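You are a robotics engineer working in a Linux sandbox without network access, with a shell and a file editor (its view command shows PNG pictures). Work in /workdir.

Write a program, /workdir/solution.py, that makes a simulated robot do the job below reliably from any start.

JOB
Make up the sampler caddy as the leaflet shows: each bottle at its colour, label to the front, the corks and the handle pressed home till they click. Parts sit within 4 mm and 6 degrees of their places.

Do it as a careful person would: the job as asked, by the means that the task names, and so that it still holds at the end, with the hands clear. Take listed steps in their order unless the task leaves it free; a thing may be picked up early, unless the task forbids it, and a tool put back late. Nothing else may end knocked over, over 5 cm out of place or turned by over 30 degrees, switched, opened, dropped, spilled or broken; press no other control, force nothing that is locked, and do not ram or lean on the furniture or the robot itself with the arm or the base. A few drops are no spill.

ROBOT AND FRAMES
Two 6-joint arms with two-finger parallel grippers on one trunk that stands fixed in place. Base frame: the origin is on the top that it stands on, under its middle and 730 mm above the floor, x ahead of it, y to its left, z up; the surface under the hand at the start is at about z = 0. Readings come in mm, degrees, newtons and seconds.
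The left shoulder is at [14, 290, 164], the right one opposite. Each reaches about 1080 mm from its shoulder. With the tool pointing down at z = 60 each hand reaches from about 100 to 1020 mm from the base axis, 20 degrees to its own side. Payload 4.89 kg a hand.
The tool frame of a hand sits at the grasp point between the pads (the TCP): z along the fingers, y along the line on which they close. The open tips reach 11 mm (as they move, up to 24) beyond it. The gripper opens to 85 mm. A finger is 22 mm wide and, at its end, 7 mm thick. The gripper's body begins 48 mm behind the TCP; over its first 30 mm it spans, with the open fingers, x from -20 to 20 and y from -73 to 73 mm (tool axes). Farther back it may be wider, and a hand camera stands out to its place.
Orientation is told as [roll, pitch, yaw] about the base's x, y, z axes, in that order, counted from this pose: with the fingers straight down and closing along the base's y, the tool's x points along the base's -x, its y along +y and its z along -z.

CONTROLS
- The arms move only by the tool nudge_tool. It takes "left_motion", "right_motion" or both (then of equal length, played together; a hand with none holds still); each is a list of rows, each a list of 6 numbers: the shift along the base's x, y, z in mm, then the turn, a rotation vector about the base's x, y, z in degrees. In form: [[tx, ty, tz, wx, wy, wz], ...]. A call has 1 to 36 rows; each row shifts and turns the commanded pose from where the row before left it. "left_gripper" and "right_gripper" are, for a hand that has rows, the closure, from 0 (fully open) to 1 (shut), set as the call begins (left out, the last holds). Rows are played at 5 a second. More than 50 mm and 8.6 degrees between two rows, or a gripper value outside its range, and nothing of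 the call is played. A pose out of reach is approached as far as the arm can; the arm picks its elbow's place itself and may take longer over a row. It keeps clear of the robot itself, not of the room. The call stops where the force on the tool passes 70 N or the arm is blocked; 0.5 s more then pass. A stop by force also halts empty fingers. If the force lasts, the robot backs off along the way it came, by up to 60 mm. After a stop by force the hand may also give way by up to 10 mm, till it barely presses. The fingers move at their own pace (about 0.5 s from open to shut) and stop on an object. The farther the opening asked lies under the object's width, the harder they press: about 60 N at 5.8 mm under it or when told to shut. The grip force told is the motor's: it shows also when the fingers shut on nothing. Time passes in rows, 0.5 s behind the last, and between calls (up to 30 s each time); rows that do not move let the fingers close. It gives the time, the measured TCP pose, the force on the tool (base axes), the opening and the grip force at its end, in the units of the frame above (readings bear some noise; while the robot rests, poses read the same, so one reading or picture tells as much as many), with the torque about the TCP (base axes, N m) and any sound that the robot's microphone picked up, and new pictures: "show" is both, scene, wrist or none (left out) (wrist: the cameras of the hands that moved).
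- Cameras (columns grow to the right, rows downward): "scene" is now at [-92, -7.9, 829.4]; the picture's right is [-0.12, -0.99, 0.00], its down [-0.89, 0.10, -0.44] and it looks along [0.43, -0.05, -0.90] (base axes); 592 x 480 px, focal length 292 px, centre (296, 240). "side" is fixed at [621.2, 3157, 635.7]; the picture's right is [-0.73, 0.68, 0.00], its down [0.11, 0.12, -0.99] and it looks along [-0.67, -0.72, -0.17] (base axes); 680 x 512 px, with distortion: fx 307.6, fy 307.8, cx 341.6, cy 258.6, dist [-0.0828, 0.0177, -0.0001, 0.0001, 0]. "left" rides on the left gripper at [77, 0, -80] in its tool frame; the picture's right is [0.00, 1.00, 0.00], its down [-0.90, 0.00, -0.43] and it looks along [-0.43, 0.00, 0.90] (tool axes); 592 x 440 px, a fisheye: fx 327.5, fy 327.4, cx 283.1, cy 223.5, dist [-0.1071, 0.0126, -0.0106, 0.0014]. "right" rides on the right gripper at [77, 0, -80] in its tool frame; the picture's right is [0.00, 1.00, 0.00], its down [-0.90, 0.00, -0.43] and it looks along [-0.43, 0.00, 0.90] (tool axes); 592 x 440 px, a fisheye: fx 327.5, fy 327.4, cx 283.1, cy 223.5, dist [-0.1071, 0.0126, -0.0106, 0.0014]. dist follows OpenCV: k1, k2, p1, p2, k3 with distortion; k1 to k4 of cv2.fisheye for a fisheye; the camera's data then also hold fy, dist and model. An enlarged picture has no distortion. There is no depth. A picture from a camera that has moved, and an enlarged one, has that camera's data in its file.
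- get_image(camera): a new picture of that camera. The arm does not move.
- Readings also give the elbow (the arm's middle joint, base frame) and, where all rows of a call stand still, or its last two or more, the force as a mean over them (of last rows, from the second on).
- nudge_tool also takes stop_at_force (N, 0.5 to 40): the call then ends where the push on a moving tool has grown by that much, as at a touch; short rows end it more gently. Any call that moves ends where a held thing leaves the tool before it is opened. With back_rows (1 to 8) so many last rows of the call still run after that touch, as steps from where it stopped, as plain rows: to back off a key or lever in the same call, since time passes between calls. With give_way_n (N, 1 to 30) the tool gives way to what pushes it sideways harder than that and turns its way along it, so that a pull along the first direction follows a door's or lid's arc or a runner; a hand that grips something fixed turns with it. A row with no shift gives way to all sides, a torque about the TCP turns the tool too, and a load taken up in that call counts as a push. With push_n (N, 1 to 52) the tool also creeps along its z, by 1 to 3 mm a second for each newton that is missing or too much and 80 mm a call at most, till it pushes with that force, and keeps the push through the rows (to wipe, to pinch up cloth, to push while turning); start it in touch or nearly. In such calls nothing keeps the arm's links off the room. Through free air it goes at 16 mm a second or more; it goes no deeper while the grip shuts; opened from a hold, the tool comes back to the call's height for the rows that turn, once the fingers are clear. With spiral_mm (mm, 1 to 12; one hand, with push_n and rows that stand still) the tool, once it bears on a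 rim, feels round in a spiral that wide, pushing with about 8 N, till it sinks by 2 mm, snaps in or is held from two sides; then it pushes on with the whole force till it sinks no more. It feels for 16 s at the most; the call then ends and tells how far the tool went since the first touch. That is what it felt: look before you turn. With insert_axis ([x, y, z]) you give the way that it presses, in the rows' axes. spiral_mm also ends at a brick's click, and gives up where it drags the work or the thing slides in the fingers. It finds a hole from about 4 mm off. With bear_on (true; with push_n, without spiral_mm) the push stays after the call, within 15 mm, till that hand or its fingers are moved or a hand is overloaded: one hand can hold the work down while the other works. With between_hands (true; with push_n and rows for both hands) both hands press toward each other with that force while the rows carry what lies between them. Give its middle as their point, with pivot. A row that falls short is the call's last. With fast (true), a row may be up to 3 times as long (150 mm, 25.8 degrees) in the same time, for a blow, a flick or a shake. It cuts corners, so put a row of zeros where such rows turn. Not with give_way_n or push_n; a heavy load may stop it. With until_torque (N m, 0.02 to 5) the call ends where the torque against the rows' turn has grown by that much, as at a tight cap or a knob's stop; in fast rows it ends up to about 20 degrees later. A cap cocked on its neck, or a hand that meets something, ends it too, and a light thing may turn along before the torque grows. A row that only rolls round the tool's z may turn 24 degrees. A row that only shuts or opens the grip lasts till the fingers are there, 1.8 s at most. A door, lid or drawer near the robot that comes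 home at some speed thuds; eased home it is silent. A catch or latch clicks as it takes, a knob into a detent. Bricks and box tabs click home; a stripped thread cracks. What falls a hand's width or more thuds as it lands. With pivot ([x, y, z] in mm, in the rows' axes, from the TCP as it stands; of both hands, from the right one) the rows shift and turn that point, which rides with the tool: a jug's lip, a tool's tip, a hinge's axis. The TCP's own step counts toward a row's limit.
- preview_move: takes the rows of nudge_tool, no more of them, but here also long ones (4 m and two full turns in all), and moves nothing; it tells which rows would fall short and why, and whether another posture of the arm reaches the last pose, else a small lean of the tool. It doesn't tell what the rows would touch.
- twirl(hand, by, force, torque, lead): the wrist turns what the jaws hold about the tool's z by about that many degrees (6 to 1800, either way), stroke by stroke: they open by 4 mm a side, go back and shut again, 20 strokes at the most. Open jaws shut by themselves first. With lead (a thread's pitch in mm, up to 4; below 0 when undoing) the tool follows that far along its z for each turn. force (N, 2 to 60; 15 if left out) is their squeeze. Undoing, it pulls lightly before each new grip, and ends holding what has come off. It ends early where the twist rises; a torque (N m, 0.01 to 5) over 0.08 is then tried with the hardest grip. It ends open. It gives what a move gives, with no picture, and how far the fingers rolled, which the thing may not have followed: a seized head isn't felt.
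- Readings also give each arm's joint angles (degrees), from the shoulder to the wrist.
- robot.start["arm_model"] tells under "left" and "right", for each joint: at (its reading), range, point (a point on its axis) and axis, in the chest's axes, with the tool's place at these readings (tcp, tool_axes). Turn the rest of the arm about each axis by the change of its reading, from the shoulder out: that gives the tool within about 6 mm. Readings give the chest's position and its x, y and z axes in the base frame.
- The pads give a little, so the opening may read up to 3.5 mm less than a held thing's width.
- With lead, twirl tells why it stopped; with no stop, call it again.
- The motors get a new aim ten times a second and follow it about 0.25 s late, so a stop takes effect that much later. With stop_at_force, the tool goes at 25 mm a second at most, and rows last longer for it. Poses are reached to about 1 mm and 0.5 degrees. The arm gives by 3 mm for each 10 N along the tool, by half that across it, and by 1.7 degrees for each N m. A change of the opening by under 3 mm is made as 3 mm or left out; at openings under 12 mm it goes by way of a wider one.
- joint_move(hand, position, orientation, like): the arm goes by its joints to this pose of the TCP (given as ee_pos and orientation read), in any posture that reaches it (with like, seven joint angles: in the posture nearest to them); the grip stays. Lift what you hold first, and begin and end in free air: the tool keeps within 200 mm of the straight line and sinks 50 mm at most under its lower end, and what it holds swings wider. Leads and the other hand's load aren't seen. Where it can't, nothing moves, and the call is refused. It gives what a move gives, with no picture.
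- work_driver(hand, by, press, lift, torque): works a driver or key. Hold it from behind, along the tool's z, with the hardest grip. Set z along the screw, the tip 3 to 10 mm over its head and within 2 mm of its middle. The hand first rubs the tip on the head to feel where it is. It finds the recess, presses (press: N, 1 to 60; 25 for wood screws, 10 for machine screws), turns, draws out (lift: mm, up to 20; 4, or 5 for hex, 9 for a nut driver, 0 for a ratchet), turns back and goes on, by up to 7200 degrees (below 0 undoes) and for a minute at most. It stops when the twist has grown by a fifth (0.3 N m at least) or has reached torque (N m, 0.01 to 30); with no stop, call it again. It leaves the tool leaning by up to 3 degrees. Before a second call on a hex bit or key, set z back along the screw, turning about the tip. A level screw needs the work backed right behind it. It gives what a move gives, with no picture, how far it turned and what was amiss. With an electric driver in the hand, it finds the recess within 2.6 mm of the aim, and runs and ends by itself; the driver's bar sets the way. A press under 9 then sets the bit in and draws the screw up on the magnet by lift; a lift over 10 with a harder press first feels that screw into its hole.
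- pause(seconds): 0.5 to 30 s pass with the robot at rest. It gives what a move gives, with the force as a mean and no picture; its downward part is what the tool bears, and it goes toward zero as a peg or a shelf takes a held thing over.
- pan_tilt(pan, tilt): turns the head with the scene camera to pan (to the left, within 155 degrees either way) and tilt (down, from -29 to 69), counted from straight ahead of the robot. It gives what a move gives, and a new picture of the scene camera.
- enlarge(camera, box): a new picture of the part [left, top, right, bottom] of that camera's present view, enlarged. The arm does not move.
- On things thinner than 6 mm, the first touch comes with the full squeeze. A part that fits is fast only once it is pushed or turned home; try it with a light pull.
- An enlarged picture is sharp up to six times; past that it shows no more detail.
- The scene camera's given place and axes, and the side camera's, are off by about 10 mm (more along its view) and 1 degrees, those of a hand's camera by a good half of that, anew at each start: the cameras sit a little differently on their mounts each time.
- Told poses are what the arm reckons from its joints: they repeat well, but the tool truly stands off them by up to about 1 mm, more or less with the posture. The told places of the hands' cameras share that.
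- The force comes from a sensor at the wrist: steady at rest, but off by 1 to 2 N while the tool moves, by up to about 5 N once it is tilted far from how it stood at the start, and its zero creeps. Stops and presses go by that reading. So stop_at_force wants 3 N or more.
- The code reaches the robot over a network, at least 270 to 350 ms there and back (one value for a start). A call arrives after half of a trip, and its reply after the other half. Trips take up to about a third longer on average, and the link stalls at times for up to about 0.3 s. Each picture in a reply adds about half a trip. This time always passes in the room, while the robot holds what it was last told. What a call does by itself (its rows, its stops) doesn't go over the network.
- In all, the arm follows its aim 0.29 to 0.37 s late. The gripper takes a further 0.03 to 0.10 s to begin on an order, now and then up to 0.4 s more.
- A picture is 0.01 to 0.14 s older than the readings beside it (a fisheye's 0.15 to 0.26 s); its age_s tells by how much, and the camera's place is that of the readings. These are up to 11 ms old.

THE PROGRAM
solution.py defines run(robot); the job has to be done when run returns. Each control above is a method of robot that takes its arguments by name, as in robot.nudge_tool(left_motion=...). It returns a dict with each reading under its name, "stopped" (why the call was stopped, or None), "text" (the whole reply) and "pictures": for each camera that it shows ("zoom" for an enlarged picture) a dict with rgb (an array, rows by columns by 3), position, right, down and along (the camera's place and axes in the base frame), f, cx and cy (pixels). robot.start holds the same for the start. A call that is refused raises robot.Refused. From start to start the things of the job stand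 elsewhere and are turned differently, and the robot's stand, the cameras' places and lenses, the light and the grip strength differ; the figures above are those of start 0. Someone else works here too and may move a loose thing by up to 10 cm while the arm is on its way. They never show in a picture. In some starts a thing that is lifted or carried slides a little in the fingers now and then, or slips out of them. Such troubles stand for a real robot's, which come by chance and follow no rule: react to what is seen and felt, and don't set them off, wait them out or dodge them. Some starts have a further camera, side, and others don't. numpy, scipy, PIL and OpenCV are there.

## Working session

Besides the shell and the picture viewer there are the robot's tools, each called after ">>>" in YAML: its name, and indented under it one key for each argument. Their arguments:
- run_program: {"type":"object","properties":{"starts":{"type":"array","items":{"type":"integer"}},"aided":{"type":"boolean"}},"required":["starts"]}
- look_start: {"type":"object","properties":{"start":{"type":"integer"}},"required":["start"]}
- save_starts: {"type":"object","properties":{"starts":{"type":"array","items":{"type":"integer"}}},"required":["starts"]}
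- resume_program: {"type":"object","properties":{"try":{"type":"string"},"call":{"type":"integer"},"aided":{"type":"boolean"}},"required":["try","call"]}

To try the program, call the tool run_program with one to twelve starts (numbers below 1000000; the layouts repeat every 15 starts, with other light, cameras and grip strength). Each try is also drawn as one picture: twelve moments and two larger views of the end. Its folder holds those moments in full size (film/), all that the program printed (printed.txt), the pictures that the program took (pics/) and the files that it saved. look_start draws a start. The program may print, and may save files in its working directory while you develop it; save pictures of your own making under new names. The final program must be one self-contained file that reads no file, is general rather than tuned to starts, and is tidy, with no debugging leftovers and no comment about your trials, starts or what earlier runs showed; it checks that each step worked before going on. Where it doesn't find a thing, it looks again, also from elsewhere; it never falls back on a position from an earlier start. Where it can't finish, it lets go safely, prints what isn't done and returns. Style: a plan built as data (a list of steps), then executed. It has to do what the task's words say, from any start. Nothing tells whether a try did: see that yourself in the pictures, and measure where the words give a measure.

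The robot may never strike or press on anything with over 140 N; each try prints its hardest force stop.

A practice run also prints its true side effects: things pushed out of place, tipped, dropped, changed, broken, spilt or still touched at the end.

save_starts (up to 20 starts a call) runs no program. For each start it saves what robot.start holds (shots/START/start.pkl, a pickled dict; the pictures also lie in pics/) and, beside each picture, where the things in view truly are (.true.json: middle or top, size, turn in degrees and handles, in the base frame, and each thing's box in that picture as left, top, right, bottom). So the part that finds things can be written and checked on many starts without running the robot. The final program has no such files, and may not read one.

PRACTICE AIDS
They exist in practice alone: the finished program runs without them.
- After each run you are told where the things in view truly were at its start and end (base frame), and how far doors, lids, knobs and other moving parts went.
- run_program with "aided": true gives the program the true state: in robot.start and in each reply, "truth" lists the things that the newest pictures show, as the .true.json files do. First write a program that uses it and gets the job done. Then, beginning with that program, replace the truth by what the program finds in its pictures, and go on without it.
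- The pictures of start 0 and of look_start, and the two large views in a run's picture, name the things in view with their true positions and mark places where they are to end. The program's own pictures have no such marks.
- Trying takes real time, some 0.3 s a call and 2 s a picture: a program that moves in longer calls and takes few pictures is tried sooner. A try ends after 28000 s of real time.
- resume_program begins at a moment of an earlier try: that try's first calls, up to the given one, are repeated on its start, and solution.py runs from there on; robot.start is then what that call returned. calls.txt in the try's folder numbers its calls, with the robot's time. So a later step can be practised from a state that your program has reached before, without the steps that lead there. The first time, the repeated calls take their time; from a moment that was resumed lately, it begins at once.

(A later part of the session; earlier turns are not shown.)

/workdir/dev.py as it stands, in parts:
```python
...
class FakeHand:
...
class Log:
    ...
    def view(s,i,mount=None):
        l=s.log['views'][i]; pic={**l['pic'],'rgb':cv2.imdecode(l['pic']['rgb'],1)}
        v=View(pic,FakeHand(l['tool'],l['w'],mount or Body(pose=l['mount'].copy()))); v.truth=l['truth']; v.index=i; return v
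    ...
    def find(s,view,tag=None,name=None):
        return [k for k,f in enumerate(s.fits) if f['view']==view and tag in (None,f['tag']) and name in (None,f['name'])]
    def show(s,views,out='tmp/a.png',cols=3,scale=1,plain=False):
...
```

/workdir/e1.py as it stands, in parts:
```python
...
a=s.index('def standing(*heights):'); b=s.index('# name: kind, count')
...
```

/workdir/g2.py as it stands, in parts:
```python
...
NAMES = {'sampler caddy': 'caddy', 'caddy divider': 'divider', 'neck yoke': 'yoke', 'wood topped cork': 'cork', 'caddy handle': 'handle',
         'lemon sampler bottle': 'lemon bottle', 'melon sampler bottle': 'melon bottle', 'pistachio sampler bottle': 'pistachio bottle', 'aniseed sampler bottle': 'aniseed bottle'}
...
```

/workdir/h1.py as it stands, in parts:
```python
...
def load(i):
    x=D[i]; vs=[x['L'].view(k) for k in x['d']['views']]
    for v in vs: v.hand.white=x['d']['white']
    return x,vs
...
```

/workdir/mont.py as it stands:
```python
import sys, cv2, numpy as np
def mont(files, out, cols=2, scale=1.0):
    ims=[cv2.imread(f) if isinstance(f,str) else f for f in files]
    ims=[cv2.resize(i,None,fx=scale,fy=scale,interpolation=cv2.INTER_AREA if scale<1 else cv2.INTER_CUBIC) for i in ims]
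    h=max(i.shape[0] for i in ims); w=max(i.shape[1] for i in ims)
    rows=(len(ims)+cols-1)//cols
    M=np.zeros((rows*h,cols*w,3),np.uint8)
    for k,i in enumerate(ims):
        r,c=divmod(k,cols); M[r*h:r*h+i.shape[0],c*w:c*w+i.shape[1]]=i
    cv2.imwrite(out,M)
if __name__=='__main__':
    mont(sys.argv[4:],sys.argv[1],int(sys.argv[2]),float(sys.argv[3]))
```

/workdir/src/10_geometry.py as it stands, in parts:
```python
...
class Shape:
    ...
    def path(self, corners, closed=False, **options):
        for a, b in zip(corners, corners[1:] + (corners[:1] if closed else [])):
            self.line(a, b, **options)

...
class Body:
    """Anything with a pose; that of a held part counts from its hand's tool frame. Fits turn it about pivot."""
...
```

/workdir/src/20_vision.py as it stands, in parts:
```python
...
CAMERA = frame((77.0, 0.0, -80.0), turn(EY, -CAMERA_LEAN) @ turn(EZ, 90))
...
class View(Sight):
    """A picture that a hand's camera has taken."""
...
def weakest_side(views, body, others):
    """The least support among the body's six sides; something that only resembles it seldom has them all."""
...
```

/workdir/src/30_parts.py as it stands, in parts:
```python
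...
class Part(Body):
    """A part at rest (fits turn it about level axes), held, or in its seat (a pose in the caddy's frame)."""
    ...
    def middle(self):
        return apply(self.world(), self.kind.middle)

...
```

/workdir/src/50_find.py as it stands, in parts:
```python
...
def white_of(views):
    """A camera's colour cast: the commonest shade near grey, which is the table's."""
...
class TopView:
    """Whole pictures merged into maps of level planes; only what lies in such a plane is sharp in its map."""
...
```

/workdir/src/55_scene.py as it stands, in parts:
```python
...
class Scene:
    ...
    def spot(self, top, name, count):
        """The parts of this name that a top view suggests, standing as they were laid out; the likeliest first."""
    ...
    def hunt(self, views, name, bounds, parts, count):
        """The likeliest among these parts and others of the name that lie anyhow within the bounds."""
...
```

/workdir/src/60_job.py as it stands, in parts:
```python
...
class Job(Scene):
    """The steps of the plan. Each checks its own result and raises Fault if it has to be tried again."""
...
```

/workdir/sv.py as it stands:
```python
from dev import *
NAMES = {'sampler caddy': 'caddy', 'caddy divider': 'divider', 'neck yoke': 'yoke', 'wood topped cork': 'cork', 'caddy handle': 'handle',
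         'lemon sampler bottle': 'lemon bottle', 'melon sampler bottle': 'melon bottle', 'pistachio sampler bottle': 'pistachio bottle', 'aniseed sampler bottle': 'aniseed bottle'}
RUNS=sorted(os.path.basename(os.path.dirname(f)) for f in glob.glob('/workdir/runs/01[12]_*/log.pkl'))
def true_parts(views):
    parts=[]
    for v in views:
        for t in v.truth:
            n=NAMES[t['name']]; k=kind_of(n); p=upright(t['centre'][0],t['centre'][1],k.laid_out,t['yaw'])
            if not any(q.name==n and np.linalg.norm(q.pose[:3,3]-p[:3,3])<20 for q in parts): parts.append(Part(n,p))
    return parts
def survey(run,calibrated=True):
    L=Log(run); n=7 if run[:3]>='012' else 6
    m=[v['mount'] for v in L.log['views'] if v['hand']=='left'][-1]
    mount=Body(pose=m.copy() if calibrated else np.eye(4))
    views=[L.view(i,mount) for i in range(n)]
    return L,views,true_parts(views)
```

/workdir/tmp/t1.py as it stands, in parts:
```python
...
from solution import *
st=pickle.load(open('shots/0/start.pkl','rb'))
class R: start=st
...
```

```bash
cd /workdir && cat > p1.py <<'E'
from dev import *
L=Log('024_start148'); L.show([144,145,146,147,148,209],'tmp/a.png',3,0.8,plain=True)
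E
python3 p1.py; sed -n '208,216p' runs/024_start148/full.txt | sed 's/  */ /g' | cut -c1-150; cat src/50_find.py
```

```text
FUMBLE lemon bottle 10 [322.3 287.5 297.8]
fit the bottle at -71 mm: fumbled
 NEW PLACE lemon sampler bottle [410.0, 242.0, 24.0] -134.0 tilt 95
 NEW PLACE pistachio sampler bottle [329.0, 223.0, 76.0] -81.0 tilt 0
 spot lemon bottle 0.069 [578.44 453.83 36.39] [-0.34 59.52] vs truth [168.44 211.83 12.39]
 spot lemon bottle 0.067 [486.72 473.84 32.05] [-0.28 51.2 ] vs truth [ 76.72 231.84 8.05]
 spot lemon bottle 0.062 [533.66 427.86 56.13] [0.68 9.97] vs truth [123.66 185.86 32.13]
 [1405] v151 inspect lemon bottle q=0.26 [555.04 510.92 57.37] vs truth [171.06 212.47 7.06] yaw -47.2 tilt 95
 [1426] v154 inspect lemon bottle q=0.18 [553.45 468.21 48.12] vs truth [ 79.42 233.44 3.99] yaw 130.8 tilt 95


# ---------------------------------------------------------------- finding parts

CELL, BURNT_OUT = 2.0, 250
BARE_TABLE = ((-0.01, -0.04), (0.02, 0.06))


def chroma(logs):
    red, green, blue = np.moveaxis(logs, -1, 0)
    return np.stack([red - green, (red + green) / 2 - blue], -1)


def hue(shade):
    """Grows from red by way of yellow and green to blue."""
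    return heading(shade) % 360


def shades_of(view):
    """The picture's colours apart from their brightness; a burnt-out channel is brighter than it reads."""
    levels = cv2.GaussianBlur(view.rgb, (0, 0), 1).astype(np.float32)
    return chroma(np.log(levels + 4 + 4 * np.maximum(levels - BURNT_OUT, 0)))


def white_of(views):
    """A camera's colour cast: the commonest shade near grey, which is the table's."""
    shades, white = np.vstack([shades_of(view)[20:280:3, 60:530:3].reshape(-1, 2) for view in views]), np.zeros(2)
    for radius in (0.25, 0.2, 0.15, 0.1, 0.1, 0.1):
        distances = np.linalg.norm(shades - white, axis=1)
        white = np.median(shades[distances <= max(radius, distances.min())], axis=0)
    return white


def likeness(shades, tint):
    """From 0 to 1, how near white-balanced shades are to those between a tint's palest and deepest."""
    (pale, deep), shades = np.multiply(tint, (2, 1)), shades * (2, 1)
    share = np.clip((shades - pale) @ (deep - pale) / np.square(deep - pale).sum(), 0, 1)
    nearest = pale + share[..., None] * (deep - pale)
    miss = np.linalg.norm(shades - nearest, axis=-1) / (0.035 + 0.065 * np.linalg.norm(nearest, axis=-1))
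    return (1 / (1 + miss ** 4)).astype(np.float32)


def edge_field(image):
    """Complex numbers: their angle is twice that of the edge's normal, their size is its distinctness."""
    slope = cv2.Scharr(image, -1, 1, 0, scale=1 / 32) + 1j * cv2.Scharr(image, -1, 0, 1, scale=1 / 32)
    return np.square(slope).sum(2) / (np.square(np.abs(slope)).sum(2) + 0.04 ** 2)


def ridges(image):
    slopes = [cv2.Scharr(image, -1, *order, scale=100).astype(np.int16) for order in ((1, 0), (0, 1))]
    return cv2.Canny(*slopes, 25, 50, L2gradient=True) > 0


def uncovered(view):
    """A mask of the pixels that show the room rather than the gripper."""
    mask = view.lens.inside(np.dstack(np.meshgrid(*map(np.arange, view.lens.size))), 6).astype(np.float32)
    back = inverse(CAMERA @ view.mount.pose)
    for low, high in view.gripper.boxes:
        corners = view.lens.pixels(apply(back, lattice(*zip(low - 2, high + 2))))
        cv2.fillConvexPoly(mask, cv2.convexHull(np.clip(corners, -3000, 3000).astype(np.int32)), 0)
    return mask


class TopView:
    """Whole pictures merged into maps of level planes; only what lies in such a plane is sharp in its map."""

    def __init__(self, views, low, high):
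        self.views, self.low = views, np.array(low, float)
        xs, ys = (np.arange(a, b, 5 * CELL) + 2 * CELL for a, b in zip(low, high))
        self.grid = lattice(xs, ys, (0,)).reshape(len(xs), len(ys), 3)
        self.masks = [uncovered(view) for view in views]
        self.shades = np.array([shades_of(view) for view in views]) - white_of(views)

    def merge(self, height, images, convert):
        total, weights = 0, 0.03
        for view, mask, image in zip(self.views, self.masks, images):
            local = apply(inverse(view.camera()), self.grid + height * EZ)
            steep = ((view.camera()[2, 3] - height) / np.linalg.norm(local, axis=2)) ** 3
            maps = cv2.resize(np.dstack([view.lens.pixels(local), steep]), None, fx=5, fy=5)
            weight = view.sample(mask, maps[..., :2]) * maps[..., 2]
            total, weights = total + weight * convert(view.sample(image, maps[..., :2])), weights + weight
        return np.pad((total / weights)[1:-1, 1:-1], 1)

    def paint(self, height, tint):
        return self.merge(height, likeness(self.shades, tint), lambda image: image)

    def edges(self, height):
        return self.merge(height, [view.log for view in self.views], edge_field)

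    def bare_spots(self):
        bare = cv2.blur(self.paint(0, BARE_TABLE), (41, 41))[::20, ::20]
        return self.low + np.argwhere(bare > 0.8) * 20 * CELL

    def candidates(self, name, count):
        """The likeliest poses, well apart, of a part that stands as it was laid out, each with its score."""
        def gather(image, cells, offsets):
            steps = np.rint(offsets[:, :2] / CELL).astype(int)
            return image[tuple(np.clip(cells[:, k, None] + steps[:, k], 0, image.shape[k] - 1) for k in (0, 1))]

        kind, _, *tint = KIT[name]
        stance = frame(kind.laid_out * EZ + kind.cores[0] * (-1, -1, 0))
        shape, eye = kind.shape, kind.cores[0] + 5000 * EZ
        points, spans = shape.outline(eye), unit(shape.spans)
        level = ~shape.hides(eye, points) & (np.abs(spans[:, 2]) < 0.4) & ~shape.facing.any(1)
        level &= points[:, 2] >= kind.racked
        points, spans, cores = apply(stance, points[level]), spans[level], apply(stance, kind.cores)
        storeys = np.round(points[:, 2] / 8)
        layers = [(self.edges(points[layer, 2].mean()), points[layer], spans[layer])
                  for layer in storeys == np.unique(storeys)[:, None] if layer.mean() > 0.08]
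        paint = self.paint(cores[:, 2].mean(), tint)
        cells = np.argwhere(cv2.dilate(paint, np.ones((5, 5))) > 0.4)
        best, turns = np.zeros(len(cells)), np.zeros(len(cells))
        for yaw in np.arange(0, 180, np.degrees(3.5 / np.abs(points[:, :2]).max())):
            axes = turn(EZ, yaw).T
            colour = gather(paint, cells, cores @ axes).mean(1)
            good = np.flatnonzero(colour > 0.3)
            score = sum((gather(field, cells[good], at @ axes) @ np.conj(np.square(along @ axes @ (1, -1j, 0)))).real
                        for field, at, along in layers)
            score *= np.minimum(colour[good], 0.8) / sum(len(at) for _, at, _ in layers)
            turns[good[score > best[good]]] = yaw
            best[good] = np.maximum(best[good], score)
        middles, found = cells @ (CELL, CELL * 1j) + stance[:2, 3] @ (1, 1j) * np.exp(1j * np.radians(turns)), []
        while len(found) < count and best.max(initial=0) > 0.08:
            k = best.argmax()
            found.append((best[k], upright(*(self.low + cells[k] * CELL), 0, turns[k]) @ stance))
            best[np.abs(middles - middles[k]) < 12] = 0
        return found


def tint_shown(view, part, others):
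    """How well the picture has the part's colour where the part should be; 1 if it tells nothing of that."""
    cores = apply(view.place(part), part.kind.cores)
    pixels = view.lens.pixels(cores)
    pixels = pixels[view.clear(cores, others, part) & (view.sample(view.rgb, pixels).max(1) < BURNT_OUT)]
    if not len(pixels):
        return 1.0
    shades = view.sample(shades_of(view), pixels) - view.hand.white
    return float(likeness(shades, KIT[part.name][2:]).mean())


def print_detail(sight, part, side, others):
    """Pixels for each mm of this side's print; 0 if it is turned away or hidden."""
    place, points = sight.place(part) @ upright(0, 0, 0, side), np.vstack(part.kind.prints)
    ray = inverse(place)[:3, 3] - points.mean(0)
    if -unit(ray)[1] < 0.2 or not sight.clear(apply(place, points), others, part).all():
        return 0.0
    return -unit(ray)[1] * sight.lens.focal[0] / np.linalg.norm(ray)


def print_colours(view, part, side):
    patches = [apply(view.place(part) @ upright(0, 0, 0, side), patch) for patch in part.kind.prints]
    return np.array([view.sample(view.log, view.lens.pixels(patch)).mean(0) for patch in patches])


def print_contrast(view, part, side):
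    return float(np.linalg.norm(np.diff(print_colours(view, part, side), axis=0), axis=1).min())


def bottle_spin(view, bottle):
    """By how much a held bottle is turned about its axis from its pose, going by its shoulder's front edge."""
    strip = lattice(np.linspace(-14, 14, 29), np.arange(-20.5, -14, 0.12), (SHOULDER,)).reshape(29, -1, 3)
    strip = strip[view.clear(apply(view.place(bottle), strip[:, 27]))]
    if len(strip) < 15:
        return 0.0
    spins, sharpness = np.arange(-15, 15.1, 0.5), []
    for spin in spins:
        image = view.sample(view.log, view.lens.pixels(apply(view.place(bottle) @ upright(0, 0, 0, spin), strip)))
        sharpness.append(np.square(np.diff(image.mean(0), axis=0)).sum())
    spin = spins[np.argmax(sharpness)]
    return spin if abs(spin) > 1.2 and max(sharpness) > 2.6 * np.median(sharpness) else 0.0
```

View /workdir/tmp/a.png

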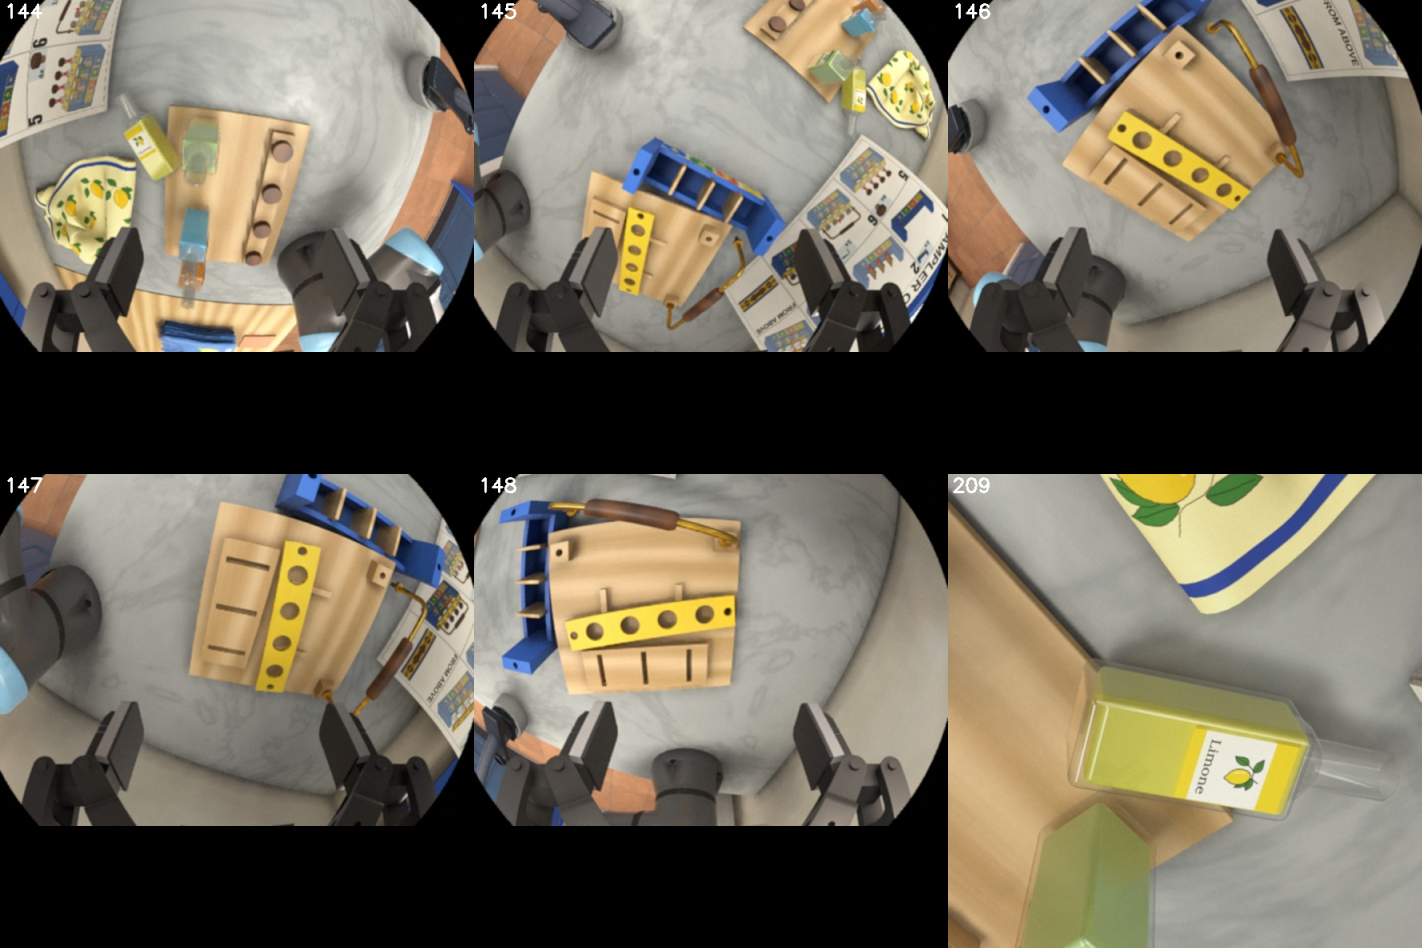

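```bash
cd /workdir && n=$(grep -n 'NEW PLACE caddy handle\|NEW PLACE neck' runs/024_start148/full.txt | head -1 | cut -d: -f1); grep -n 'NEW PLACE caddy handle\|NEW PLACE neck\|NEW PLACE sampler caddy' runs/024_start148/full.txt | head; sed -n "$((n-14)),$((n+6))p" runs/024_start148/full.txt | grep -v '   spot\|  fits' | sed 's/  */ /g' | cut -c1-220
```

```text
58:     NEW PLACE neck yoke [345.0, -242.0, 40.0] -60.0 tilt 11
59:     NEW PLACE caddy handle [459.0, -186.0, 70.0] -81.0 tilt 3
105:     NEW PLACE caddy handle [463.0, -187.0, 69.0] -82.0 tilt 3
 [238] v29 inspect divider q=0.41 [ 350.87 -317.02 22.79] vs truth [31.57 35.74 -3.28] yaw -89.7 tilt 0
 [270] v32 inspect divider q=0.93 [ 410.18 -187.57 32.1 ] vs truth [-1.08 -0.77 0.29] yaw 0.5 tilt 90
choose divider 15.35 left 5.0 lean 45 45 [160. 80. 58.]
 [305] v33 rest divider q=1.00 [ 409.48 -187.62 32.11] moved [ 0.06 0.7 0.01 -0. -0.01 0.04] vs truth [-1.78 -0.8 0.3 ] yaw 0.6 tilt 90
 grasp error [ 0.66 -0.23 -0.99 0.14 -0.14 0.28] 4.8 49.1 [ 1.2 -0.3 0.6]
fit the divider at -47 mm: the divider has to be set down and taken afresh
 set down divider [240. 80. 0.] [np.float64(0.4), np.float64(0.4), np.float64(0.4)]
 NEW PLACE caddy divider [281.0, -248.0, 48.0] 114.0 tilt 100
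 NEW PLACE caddy divider [310.0, -322.0, 47.0] -66.0 tilt 21
 NEW PLACE neck yoke [345.0, -242.0, 40.0] -60.0 tilt 11
 NEW PLACE caddy handle [459.0, -186.0, 70.0] -81.0 tilt 3
 [326] v34 held divider q=1.00 [240.1 79.18 31.22] moved [ 1.85 -0.05 1.84 -0.13 -0.34 0.19] vs truth [ 0.23 0.35 -0.78] yaw -0.2 tilt 1
 down at [ 0.57 0.27 -0.94 0.22 -0.12 0.21] [-0.2 0.2 1.6]
```

```bash
cd /workdir && cat src/20_vision.py | sed -n '60,243p'
```

```text
    def place(self, body):
        """The body's pose in the camera's frame."""
        return inverse(self.camera() if body.hand is None else CAMERA @ self.mount.pose) @ body.pose

    def clear(self, points, others=(), own=None):
        """Which points (camera frame) are in the picture and hidden by nothing."""
        mount = CAMERA @ self.mount.pose
        good = self.lens.inside(self.lens.pixels(points)) & (points[:, 2] > 20)
        good &= ~self.gripper.hides(mount[:3, 3], apply(mount, points), 0.5)
        for other in others:
            if other is not own:
                back = inverse(self.place(other))
                good[good] = ~other.shape.hides(back[:3, 3], apply(back, points[good]), other.shape.fringe)
        return good

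    def visible(self, body, others):
        """The body's edge points, and which of them can be seen."""
        shape, place = body.shape, self.place(body)
        eye = inverse(place)[:3, 3]
        points = shape.outline(eye)
        seen = ~shape.hides(eye, points) & (points[:, 2] >= body.sunk) & self.clear(apply(place, points), others, body)
        seen &= ~shape.facing.any(1) | ((unit(eye - points) * shape.facing).sum(1) > 0.12) & (not body.blank)
        return points, seen & (np.linalg.norm(np.cross(unit(eye - points), unit(shape.spans)), axis=1) > 0.15)


class View(Sight):
    """A picture that a hand's camera has taken."""

    def __init__(self, picture, hand):
        super().__init__(hand, hand.pose, Lens(picture))
        self.rgb = picture["rgb"]
        self.log = cv2.GaussianBlur(np.log(self.rgb.astype(np.float32) + 25), (0, 0), 0.7)

    def sample(self, image, pixels):
        flat = pixels.reshape(-1, pixels.shape[-2], 2).astype(np.float32)
        values = cv2.remap(image, flat[..., 0], flat[..., 1], cv2.INTER_LINEAR, borderMode=cv2.BORDER_REPLICATE)
        return values.reshape(pixels.shape[:-1] + image.shape[2:])


class Edges:
    """The visible edges of one body in one view, with the picture's contrast across each of them."""

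    def __init__(self, view, body, others, reach):
        self.view, self.body = view, body
        shape, place = body.shape, view.place(body)
        points, seen = view.visible(body, others)
        self.index, self.points = np.flatnonzero(seen), points[seen]
        self.count = len(self.index)
        if not self.count:
            return
        local = apply(place, self.points)
        self.pixels = view.lens.pixels(local)
        span = view.lens.pixels(apply(place, self.points + shape.spans[seen])) - self.pixels
        self.normals = unit(span[:, ::-1] * [1, -1])
        slope = [((view.lens.pixels(local + 0.1 * e) - self.pixels) * self.normals).sum(1) * 10 for e in np.eye(3)]
        self.slope, self.local = np.column_stack(slope), local
        self.scale = np.linalg.norm(self.slope, axis=1)
        self.reach = int(np.clip(np.ceil(reach * np.median(self.scale)), 4, 110))
        across = np.arange(-self.reach - 1, self.reach + 2)
        grid = (self.pixels[:, None, None] + np.linspace(-1, 1, 7)[None, :, None, None] * span[:, None, None]
                + across[None, None, :, None] * self.normals[:, None, None])
        profile = view.sample(view.log, grid).mean(1)
        self.contrast = np.linalg.norm(profile[:, 2:] - profile[:, :-2], axis=2) / 2
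        self.find_peaks()

    def find_peaks(self):
        left, middle, right = self.contrast[:, :-2], self.contrast[:, 1:-1], self.contrast[:, 2:]
        floor = np.clip(2.2 * np.percentile(self.contrast, 30), *GRAIN)
        peak = (middle >= left) & (middle > right) & (middle > floor)
        fine = 0.5 * (left - right) / np.minimum(left - 2 * middle + right, -1e-9)
        self.offsets = np.arange(1 - self.reach, self.reach) + np.clip(fine, -0.5, 0.5)
        self.strength = np.where(peak, middle / (middle + 3 * floor), 0)

    def jacobian(self, block):
        """Pixels across each edge for each mm and degree of a block's pose; None if they don't follow it."""
        view = self.view
        if block is self.body:
            slope = self.slope @ (view.place(block) @ block.pivot)[:3, :3]
            return np.c_[slope, np.radians(np.cross(apply(inverse(block.pivot), self.points), slope))]
        if block is view.mount or (block is view.slack and self.body.hand is None):
            return -np.c_[self.slope, np.radians(np.cross(self.local, self.slope))]
        return None

    def match(self, expected, spread):
        """Each edge's likeliest place near the expected offset, and how far it is to be trusted."""
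        sigma = np.maximum(spread * self.scale, 0.7)[:, None]
        weights = self.strength * np.exp(-0.5 * ((self.offsets - expected[:, None]) / sigma) ** 2)
        rows, best = np.arange(self.count), weights.argmax(1)
        return self.offsets[rows, best], weights[rows, best]

    def shown(self, tolerance, faint=0.0, clear=0.4):
        """From 0 to 1, how clearly the picture has each edge within tolerance (mm) of its place."""
        near = np.abs(self.offsets) < np.maximum(tolerance * self.scale, 1.0)[:, None]
        return np.interp((self.strength * near).max(1), (faint, clear), (0, 1))

    def score_table(self, spread):
        sigma = max(spread * np.median(self.scale), 0.8)
        table, width = np.zeros_like(self.strength), int(2.5 * sigma)
        padded = np.pad(self.strength, ((0, 0), (width, width)))
        for k in range(2 * width + 1):
            table = np.maximum(table, padded[:, k:k + table.shape[1]] * np.exp(-0.5 * ((k - width) / sigma) ** 2))
        return np.pad(table, ((0, 0), (1, 1)))


def edges_of(views, bodies, others, reach):
    found = [Edges(view, body, list(bodies) + list(others), reach) for view in views for body in bodies]
    return [edges for edges in found if edges.count]


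def search(views, body, ranges, others=(), spread=0.8):
    """Move the body to where its edges match best, within ranges (mm and degrees, its own axes)."""
    ranges = np.array(ranges, float)
    lever = np.abs(apply(inverse(body.pivot), body.shape.points)).max()
    found = edges_of(views, [body], others, ranges[:3].max() * 1.2 + np.radians(ranges[3:].max()) * lever + 2)
    if not found:
        return
    random, best = np.random.default_rng(0), np.zeros((1, 6))
    for share, width, count in ((1, 2, 6000), (0.25, 1.4, 3000), (0.08, 1, 2000)):
        steps = best[random.integers(len(best), size=count)] + random.uniform(-1, 1, (count, 6)) * ranges * share
        steps = np.clip(np.vstack([best, steps]), -ranges, ranges)
        scores = np.zeros(len(steps))
        for edges in found:
            table = edges.score_table(spread * width)
            column = np.rint(steps @ edges.jacobian(body).T).astype(int) + edges.reach
            scores += table[np.arange(edges.count), np.clip(column, 0, 2 * edges.reach)].sum(1)
        best = steps[np.argsort(-scores)[:20]]
    body.step(best[0])


def refine(views, bodies, freedom, others=(), spreads=(1.2, 0.6, 0.3, 0.2)):
    """Least squares on matched edges. freedom: (body or mount, expected pose, its standard deviations)."""
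    prior = np.concatenate([1 / np.square(sigma) for _, _, sigma in freedom])
    for spread in spreads:
        found = edges_of(views, bodies, others, 3 * spread + 1)
        slopes = []
        for edges in found:
            parts = [edges.jacobian(block) for block, _, _ in freedom]
            slopes.append(np.hstack([np.zeros((edges.count, 6)) if part is None else part for part in parts]))
        away = np.concatenate([block.away_from(expected) for block, expected, _ in freedom])
        step = np.zeros(len(prior))
        for _ in range(6):
            normal, pull = np.diag(prior), -prior * away
            for edges, slope in zip(found, slopes):
                offsets, weights = edges.match(slope @ step, spread)
                weights = weights / (0.6 ** 2 + (0.25 * edges.scale) ** 2)
                normal += slope.T @ (slope * weights[:, None])
                pull += slope.T @ (weights * offsets)
            step = np.linalg.solve(normal, pull)
        for k, (block, _, _) in enumerate(freedom):
            block.step(step[6 * k:6 * k + 6])


def align(view, body, others):
    """Set the slack of a view by a camera that is not yet measured, so that the picture fits the body's pose."""
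    expected, camera = body.pose, view.camera()
    search([view], body, [20, 20, 14, 1, 1, 6], others, 2)
    search([view], body, [6, 6, 6, 1, 1, 2], others, 1)
    refine([view], [body], [(body, body.pose, [3, 3, 3, 1, 1, 1])], others, (2, 1, 0.5))
    view.slack.pose, body.pose = inverse(camera) @ expected @ inverse(body.pose) @ camera, expected


def support(views, body, others=(), axes=(), tolerance=0.5):
    """The share of the body's visible edges that the pictures show where they should be.

    With axes (0 to 5: shifts, then turns), it is the least share among the edges that pin down each of them.
    """
    hits, weights = [np.zeros(1)], [np.full((1, len(axes) + 1), 1e-6)]
    for edges in edges_of(views, [body], others, 4):
        hits.append(edges.shown(tolerance))
        weights.append(np.c_[np.ones(edges.count), edges.jacobian(body)[:, list(axes)] ** 2])
    hits, weights = np.concatenate(hits), np.vstack(weights)
    return float((hits @ weights / weights.sum(0)).min() * min(len(hits) / 8, 1))


def weakest_side(views, body, others):
    """The least support among the body's six sides; something that only resembles it seldom has them all."""
    found = edges_of(views, [body], others, 4)
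    if not found:
        return 0.0
    points = np.vstack([edges.points for edges in found])
    hits = np.concatenate([edges.shown(0.7, 0.27, 0.48) for edges in found])
    outward = (2 * points - points.max(0) - points.min(0)) / (np.ptp(points, axis=0) + 1e-6)
    sides = np.square(np.maximum(np.c_[outward, -outward], 0))
    return float(((hits @ sides + 0.3) / (sides.sum(0) + 1)).min())
```

```bash
cd /workdir && cat devhooks.py | head -70; cat dr.py; ls -d runs/*/log.pkl | sed 's/runs.//; s/.log.pkl//' | tr '\n' ' '; df -h /workdir | tail -1
```

```text
# dev hooks
import pickle, time
np.set_printoptions(precision=2, suppress=True, linewidth=200)
LOG = dict(views=[], fits=[], truth={})
TRUTH = {}
NAMES = {'sampler caddy': 'caddy', 'caddy divider': 'divider', 'neck yoke': 'yoke', 'wood topped cork': 'cork', 'caddy handle': 'handle',
         'lemon sampler bottle': 'lemon bottle', 'melon sampler bottle': 'melon bottle', 'pistachio sampler bottle': 'pistachio bottle', 'aniseed sampler bottle': 'aniseed bottle'}
def kind_of(name):
    return dict(caddy=CADDY, divider=DIVIDER, yoke=YOKE, cork=CORK, handle=HANDLE, bottle=BOTTLE)[name.split()[-1]]
def things(truth):
    if truth is None: return []
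    if isinstance(truth, dict): truth = truth.get('things', sum([v if isinstance(v, list) else v.get('things', []) for v in truth.values() if isinstance(v, (list, dict))], []))
    return [t for t in truth if t['name'] in NAMES]
def note_call(hand, chunk, options):
    r = hand.reply
    extra = {k: v for k, v in r.items() if k not in ('text', 'pictures', 'truth', 'stopped', 'clock') and not k.startswith(('left', 'right', 'chest', 'head', 'stop', 'hardest'))}
    touch = 'changed by as much' in (r['stopped'] or '')
    if extra or not touch and (r['stopped'] or apart(hand.pose, chunk[-1])[0] > 3 and 'push_n' not in options):
        print('   [%.0f]' % r['clock'], hand.name, 'at', hand.pose[:3, 3], 'off', row(hand.pose, chunk[-1]), 'f', hand.force, 'w', hand.opening, (r['stopped'] or '')[:160], extra)
    LOG['clock'] = r['clock']; LOG.setdefault('calls', []).append({k: v for k, v in r.items() if k not in ('pictures', 'truth', 'text')})
def note_view(view, reply):
    pic = reply['pictures'].get('zoom') or reply['pictures'][view.hand.name]
    view.index = len(LOG['views']); view.truth = things(reply.get('truth'))
    LOG['views'].append(dict(pic={**pic, 'rgb': cv2.imencode('.jpg', pic['rgb'], [cv2.IMWRITE_JPEG_QUALITY, 97, cv2.IMWRITE_JPEG_SAMPLING_FACTOR, cv2.IMWRITE_JPEG_SAMPLING_FACTOR_444])[1]}, tool=view.tool, w=view.hand.opening, hand=view.hand.name, mount=view.mount.pose.copy(), truth=view.truth, clock=LOG.get('clock')))
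    for t in view.truth:
        seen = TRUTH.setdefault('seen', [])
        if np.linalg.norm(view.tool[:3, 3] - t['centre']) > 90 or view.hand.opening > 44:
            if not any(u['name'] == t['name'] and np.linalg.norm(np.subtract(u['centre'], t['centre'])) < 4 and abs(wrap(u['yaw'] - t['yaw'])) < 5 for u in seen):
                seen.append(t)
                if view.index > 6 and not (abs(t['centre'][1] + 60) < 170 and t['tilt'] < 3 and NAMES[t['name']] != 'caddy'): print('     NEW PLACE', t['name'], t['centre'], t['yaw'], 'tilt', t['tilt'])
    TRUTH['last'] = view.truth
    TRUTH.setdefault('all', []).extend(view.truth)
def nearest_truth(part, truth):
    middle = apply(part.world(), (0, 0, part.kind.height / 2))
    c = [t for t in truth if NAMES[t['name']] == part.name]
    return min(c, key=lambda t: np.linalg.norm(middle - t['centre'])) if c else None
def note_fit(tag, view, part, quality, job, before=None):
    t = nearest_truth(part, view.truth); w = part.world(); s = ''
    if t:
        s = 'vs truth %s yaw %.1f tilt %s' % (apply(w, (0, 0, part.kind.height / 2)) - t['centre'], wrap(heading(w[:, 0]) - t['yaw'], 360 if part.kind in (BOTTLE, CADDY) else 180), t['tilt'])
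    if t and tag == 'held':
        e = apply(part.hand.pose @ part.taken, (0, 0, part.kind.height / 2)) - t['centre']
        if np.abs(e).max() > 1.8: s += ' SLIDE %s' % -e
    print('  [%.0f] v%d %s %s q=%.2f' % (LOG.get('clock', 0), view.index, tag, part.name, quality), w[:3, 3], '' if before is None else 'moved %s' % part.away_from(before), s)
    LOG['fits'].append(dict(view=view.index, tag=tag, name=part.name, pose=part.pose.copy(), held=part.hand is not None, q=quality, before=before, firm=part.taken, slack=view.slack.pose.copy(),
                            others=[(p.name, p.pose.copy(), p.hand is not None) for p in job.known() if p is not part]))
def note_error(part):
    t = nearest_truth(part, TRUTH.get('all', [])[-120:])
    return '' if t is None else 'vs truth %s' % (part.middle() - t['centre'])
def note_end():
    pickle.dump(LOG, open('log.pkl', 'wb'))
_run = run
def run(robot):
    try: _run(robot)
    finally: note_end()
from sv import *
def drops():
    out=[]
    for f in sorted(glob.glob('/workdir/runs/014_*/log.pkl')):
        L=Log(os.path.basename(os.path.dirname(f))); prev=[]
        for k,d in enumerate(L.log['drops']):
            T=[]
            for i in d['views']:
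                for t in L.log['views'][i]['truth']:
                    if not any(u['name']==t['name'] and np.linalg.norm(np.subtract(u['centre'],t['centre']))<6 for u in T): T.append(t)
            known=[Part(n,p) for n,p in d['known']]
            c=[t for t in T if NAMES[t['name']]==d['name'] and not any(q.name==d['name'] and np.linalg.norm(q.middle()-t['centre'])<8 for q in known)]
            new=[t for t in c if not any(np.linalg.norm(np.subtract(t['centre'],u))<4 for u in prev)]
            prev+=[t['centre'] for t in c]
            out.append(dict(L=L,run=L.dir[-2:],k=k,d=d,true=new[0] if new else None,twins=c,known=known,name=d['name']))
    return out
if __name__=='__main__':
    D=drops()
    for n in ('divider','yoke','handle','bottle','cork'):
        print(n,' | '.join('%d: '%i+('none' if x['true'] is None else 'd%.0f z%.0f t%.0f'%(np.linalg.norm(x['d']['at'][:2,3]-x['true']['centre'][:2]),x['true']['centre'][2],x['true']['tilt'])) for i,x in enumerate(D) if n in x['name']))
    ims=[]
    for i,x in enumerate(D):
        if x['name']=='divider':
            v=x['L'].view(x['d']['views'][0]); im=cv2.cvtColor(v.rgb,cv2.COLOR_RGB2BGR)
            if x['true']: cv2.circle(im,tuple(int(a) for a in v.lens.pixels(apply(inverse(v.camera()),x['true']['centre']))),4,(0,0,255),-1)
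            cv2.putText(im,str(i),(5,30),0,1,(255,255,255),2); ims.append(im)
    mont(ims,'tmp/a.png',4,0.75)
004_start0 006_start0 009_start0 010_start0 011_start1 011_start12 011_start2 011_start5 011_start6 011_start7 012_start16 012_start17 012_start18 012_start19 012_start21 012_start23 012_start24 012_start25 012_start26 012_start28 012_start29 013_start16 013_start18 013_start23 013_start30 014_start33 014_start35 014_start36 014_start38 014_start40 015_start46 015_start48 015_start49 015_start51 015_start53 015_start56 016_start16 016_start18 016_start23 016_start29 016_start57 016_start58 016_start62 016_start64 016_start66 016_start67 017_start46 017_start48 017_start49 017_start51 017_start53 017_start56 018_start70 018_start71 018_start72 018_start73 018_start74 018_start75 018_start76 018_start77 018_start78 018_start80 018_start81 018_start84 020_start72 020_start73 020_start84 020_start90 020_start91 020_start92 020_start93 020_start94 020_start95 020_start96 020_start97 020_start98 023_start120 023_start121 023_start123 023_start125 023_start127 023_start132 024_start135 024_start136 024_start137 024_start139 024_start141 024_start143 024_start145 024_start148 /dev/vda        252G  6.3G   75G   8% /
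```

```bash
cd /workdir && cat > hs.py <<'E'
# test set of local hunts from the logs
from dev import *
from g2 import NAMES
def build():
    out=[]
    for f in sorted(glob.glob('/workdir/runs/0[12]*/log.pkl')):
        run=os.path.basename(os.path.dirname(f))
        if int(run[:3])<15: continue
        L=Log(run); V=L.log['views']; done=[]
        fish=[l['pic']['rgb'] is not None and 'dist' in l['pic'] and l['pic'].get('dist') is not None for l in V]
        for ft in L.fits:
            if ft['tag']!='inspect': continue
            e=ft['view']-3; n=0
            while e-n>=0 and fish[e-n] and not L.find(e-n): n+=1
            if n!=5: continue
            idx=list(range(e-4,e+1)); T=[]
            for i in idx:
                for t in V[i]['truth']:
                    if NAMES[t['name']]==ft['name'] and not any(np.linalg.norm(np.subtract(u['centre'],t['centre']))<6 for u in T): T.append(t)
            known=[(n_,p) for n_,p,h in ft['others'] if not h]
            T=[t for t in T if not any(n_==ft['name'] and np.linalg.norm(Part(n_,p).middle()-t['centre'])<8 for n_,p in known)]
            A=0;b=0
            for i in idx:
                c=V[i]['tool']@CAMERA; P=np.eye(3)-np.outer(c[:3,2],c[:3,2]); A=A+P; b=b+P@c[:3,3]
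            near=np.linalg.solve(A,b)[:2]
            if not T: continue
            key=tuple(np.round(T[0]['centre'])); 
            if done.count(key)>=2: continue
            done.append(key)
            mount=Body(pose=V[idx[0]]['mount'].copy()); first=next(f for f in L.fits if f['name']=='caddy')['view']
            white=white_of([L.view(i,mount) for i in range(first-4,first)])
            out.append(dict(run=run,name=ft['name'],views=[V[i] for i in idx],close=[V[i] for i in range(e+1,e+4)],idx=idx,near=near,true=T,known=known,white=white))
    pickle.dump(out,open('tmp/hunts.pkl','wb')); return out
def scene_of(h):
    class R: start=pickle.load(open('shots/0/start.pkl','rb')); Refused=KeyError
    j=Job(R); j.hand=j.hands[0]; j.hand.calibrated=True; j.parts=[Part(n,p) for n,p in h['known']]
    j.caddy=next((p for p in j.parts if p.name=='caddy'),None); mount=Body(pose=h['views'][0]['mount'].copy()); views=[]
    for l in h['views']:
        v=View({**l['pic'],'rgb':cv2.imdecode(l['pic']['rgb'],1)},FakeHand(l['tool'],l['w'],mount)); v.hand.white=h['white']; views.append(v)
    return j,views
if __name__=='__main__':
    H=build(); print(len(H))
    for k,h in enumerate(H):
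        if 'bottle' in h['name']: print(k,h['run'],h['name'],h['idx'][0],h['near'].round(),[(t['centre'],t['tilt']) for t in h['true']])
    import collections; print(collections.Counter(h['name'] for h in H))
E
python3 hs.py
```

```text
159
13 015_start53 lemon bottle 80 [214. 163.] [([286.0, 268.0, 25.0], 94)]
14 015_start53 lemon bottle 91 [ -1. 240.] [([2.0, 240.0, 68.0], 0)]
16 016_start62 melon bottle 35 [ 309. -112.] [([308.0, -112.0, 76.0], 0)]
34 017_start48 lemon bottle 255 [277. 207.] [([375.0, 175.0, 23.0], 95)]
35 017_start48 lemon bottle 265 [240.  42.] [([241.0, 41.0, 68.0], 0)]
36 017_start48 aniseed bottle 293 [240.  40.] [([241.0, 40.0, 68.0], 0)]
37 017_start48 aniseed bottle 327 [240.  41.] [([240.0, 39.0, 68.0], 0)]
57 017_start53 lemon bottle 43 [205. 156.] [([128.0, 121.0, 49.0], 75)]
58 017_start53 lemon bottle 53 [320.  80.] [([320.0, 81.0, 68.0], 0)]
67 017_start56 lemon bottle 98 [303. 280.] [([224.0, 292.0, 46.0], 73)]
79 020_start84 lemon bottle 28 [296. 224.] [([296.0, 222.0, 76.0], 0)]
108 024_start136 melon bottle 41 [365. 385.] [([364.0, 381.0, 76.0], 0)]
109 024_start136 aniseed bottle 79 [161.  40.] [([160.0, 41.0, 68.0], 0)]
130 024_start139 melon bottle 180 [336. 153.] [([265.0, 279.0, 49.0], 90)]
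131 024_start139 melon bottle 188 [265. 279.] [([265.0, 279.0, 49.0], 90)]
143 024_start143 lemon bottle 81 [208. 161.] [([129.0, 152.0, 55.0], 63)]
144 024_start143 lemon bottle 91 [319.  81.] [([319.0, 80.0, 68.0], 0)]
145 024_start143 lemon bottle 101 [331.  74.] [([376.0, -32.0, 20.0], 90)]
146 024_start143 lemon bottle 111 [ 240. -119.] [([240.0, -119.0, 68.0], 0)]
157 024_start148 lemon bottle 158 [320. 287.] [([410.0, 242.0, 24.0], 95)]
158 024_start148 lemon bottle 212 [320. 287.] [([410.0, 242.0, 24.0], 95)]
Counter({'divider': 105, 'lemon bottle': 14, 'handle': 14, 'cork': 10, 'yoke': 7, 'melon bottle': 4, 'aniseed bottle': 3, 'caddy': 2})
```

```bash
cd /workdir && cat > p2.py <<'E'
from hs import *
import builtins, time
H=pickle.load(open('tmp/hunts.pkl','rb')); P=builtins.print; builtins.print=lambda *a:None
def trial(k):
    h=H[k]; j,views=scene_of(h); near=h['near']; bounds=(near-210,near+210); t0=time.time()
    standing=j.spot(TopView(views,*bounds),h['name'],3); hunted=j.hunt(views,h['name'],bounds,standing[1:],3)
    e=lambda p:min(np.linalg.norm(p.middle()-t['centre']) for t in h['true'])
    return '%d %s t%d | %s | %s (%.0fs)'%(k,h['name'][:5],h['true'][0]['tilt'],' '.join('%.0f'%e(p) for p in standing[:1]),' '.join('%.0f/%.2f'%(e(p),weakest_side(views,p,j.known())) for p in hunted),time.time()-t0)
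if __name__=='__main__':
    from multiprocessing import Pool
    cv2.setNumThreads(1)
    with Pool(2) as p:
        for r in p.imap(trial,[int(a) for a in sys.argv[1:]]): P(r)
E
export OMP_NUM_THREADS=1 OPENBLAS_NUM_THREADS=1; python3 p2.py 13 34 57 67 130 131 143 145 157 158
```

```text
13 lemon t94 |  | 2/0.22 32/0.25 22/0.18 (11s)
34 lemon t95 |  | 1/0.11 (11s)
57 lemon t75 |  | 0/0.19 (11s)
67 lemon t73 |  | 1/0.39 227/0.24 274/0.23 (11s)
130 melon t90 |  | 1/0.18 50/0.21 (11s)
131 melon t90 |  | 7/0.27 (11s)
143 lemon t63 | 25 | 1/0.50 28/0.21 19/0.26 (11s)
145 lemon t90 |  | 1/0.25 (10s)
157 lemon t95 |  | 239/0.26 160/0.19 229/0.24 (11s)
158 lemon t95 |  |  (11s)
```

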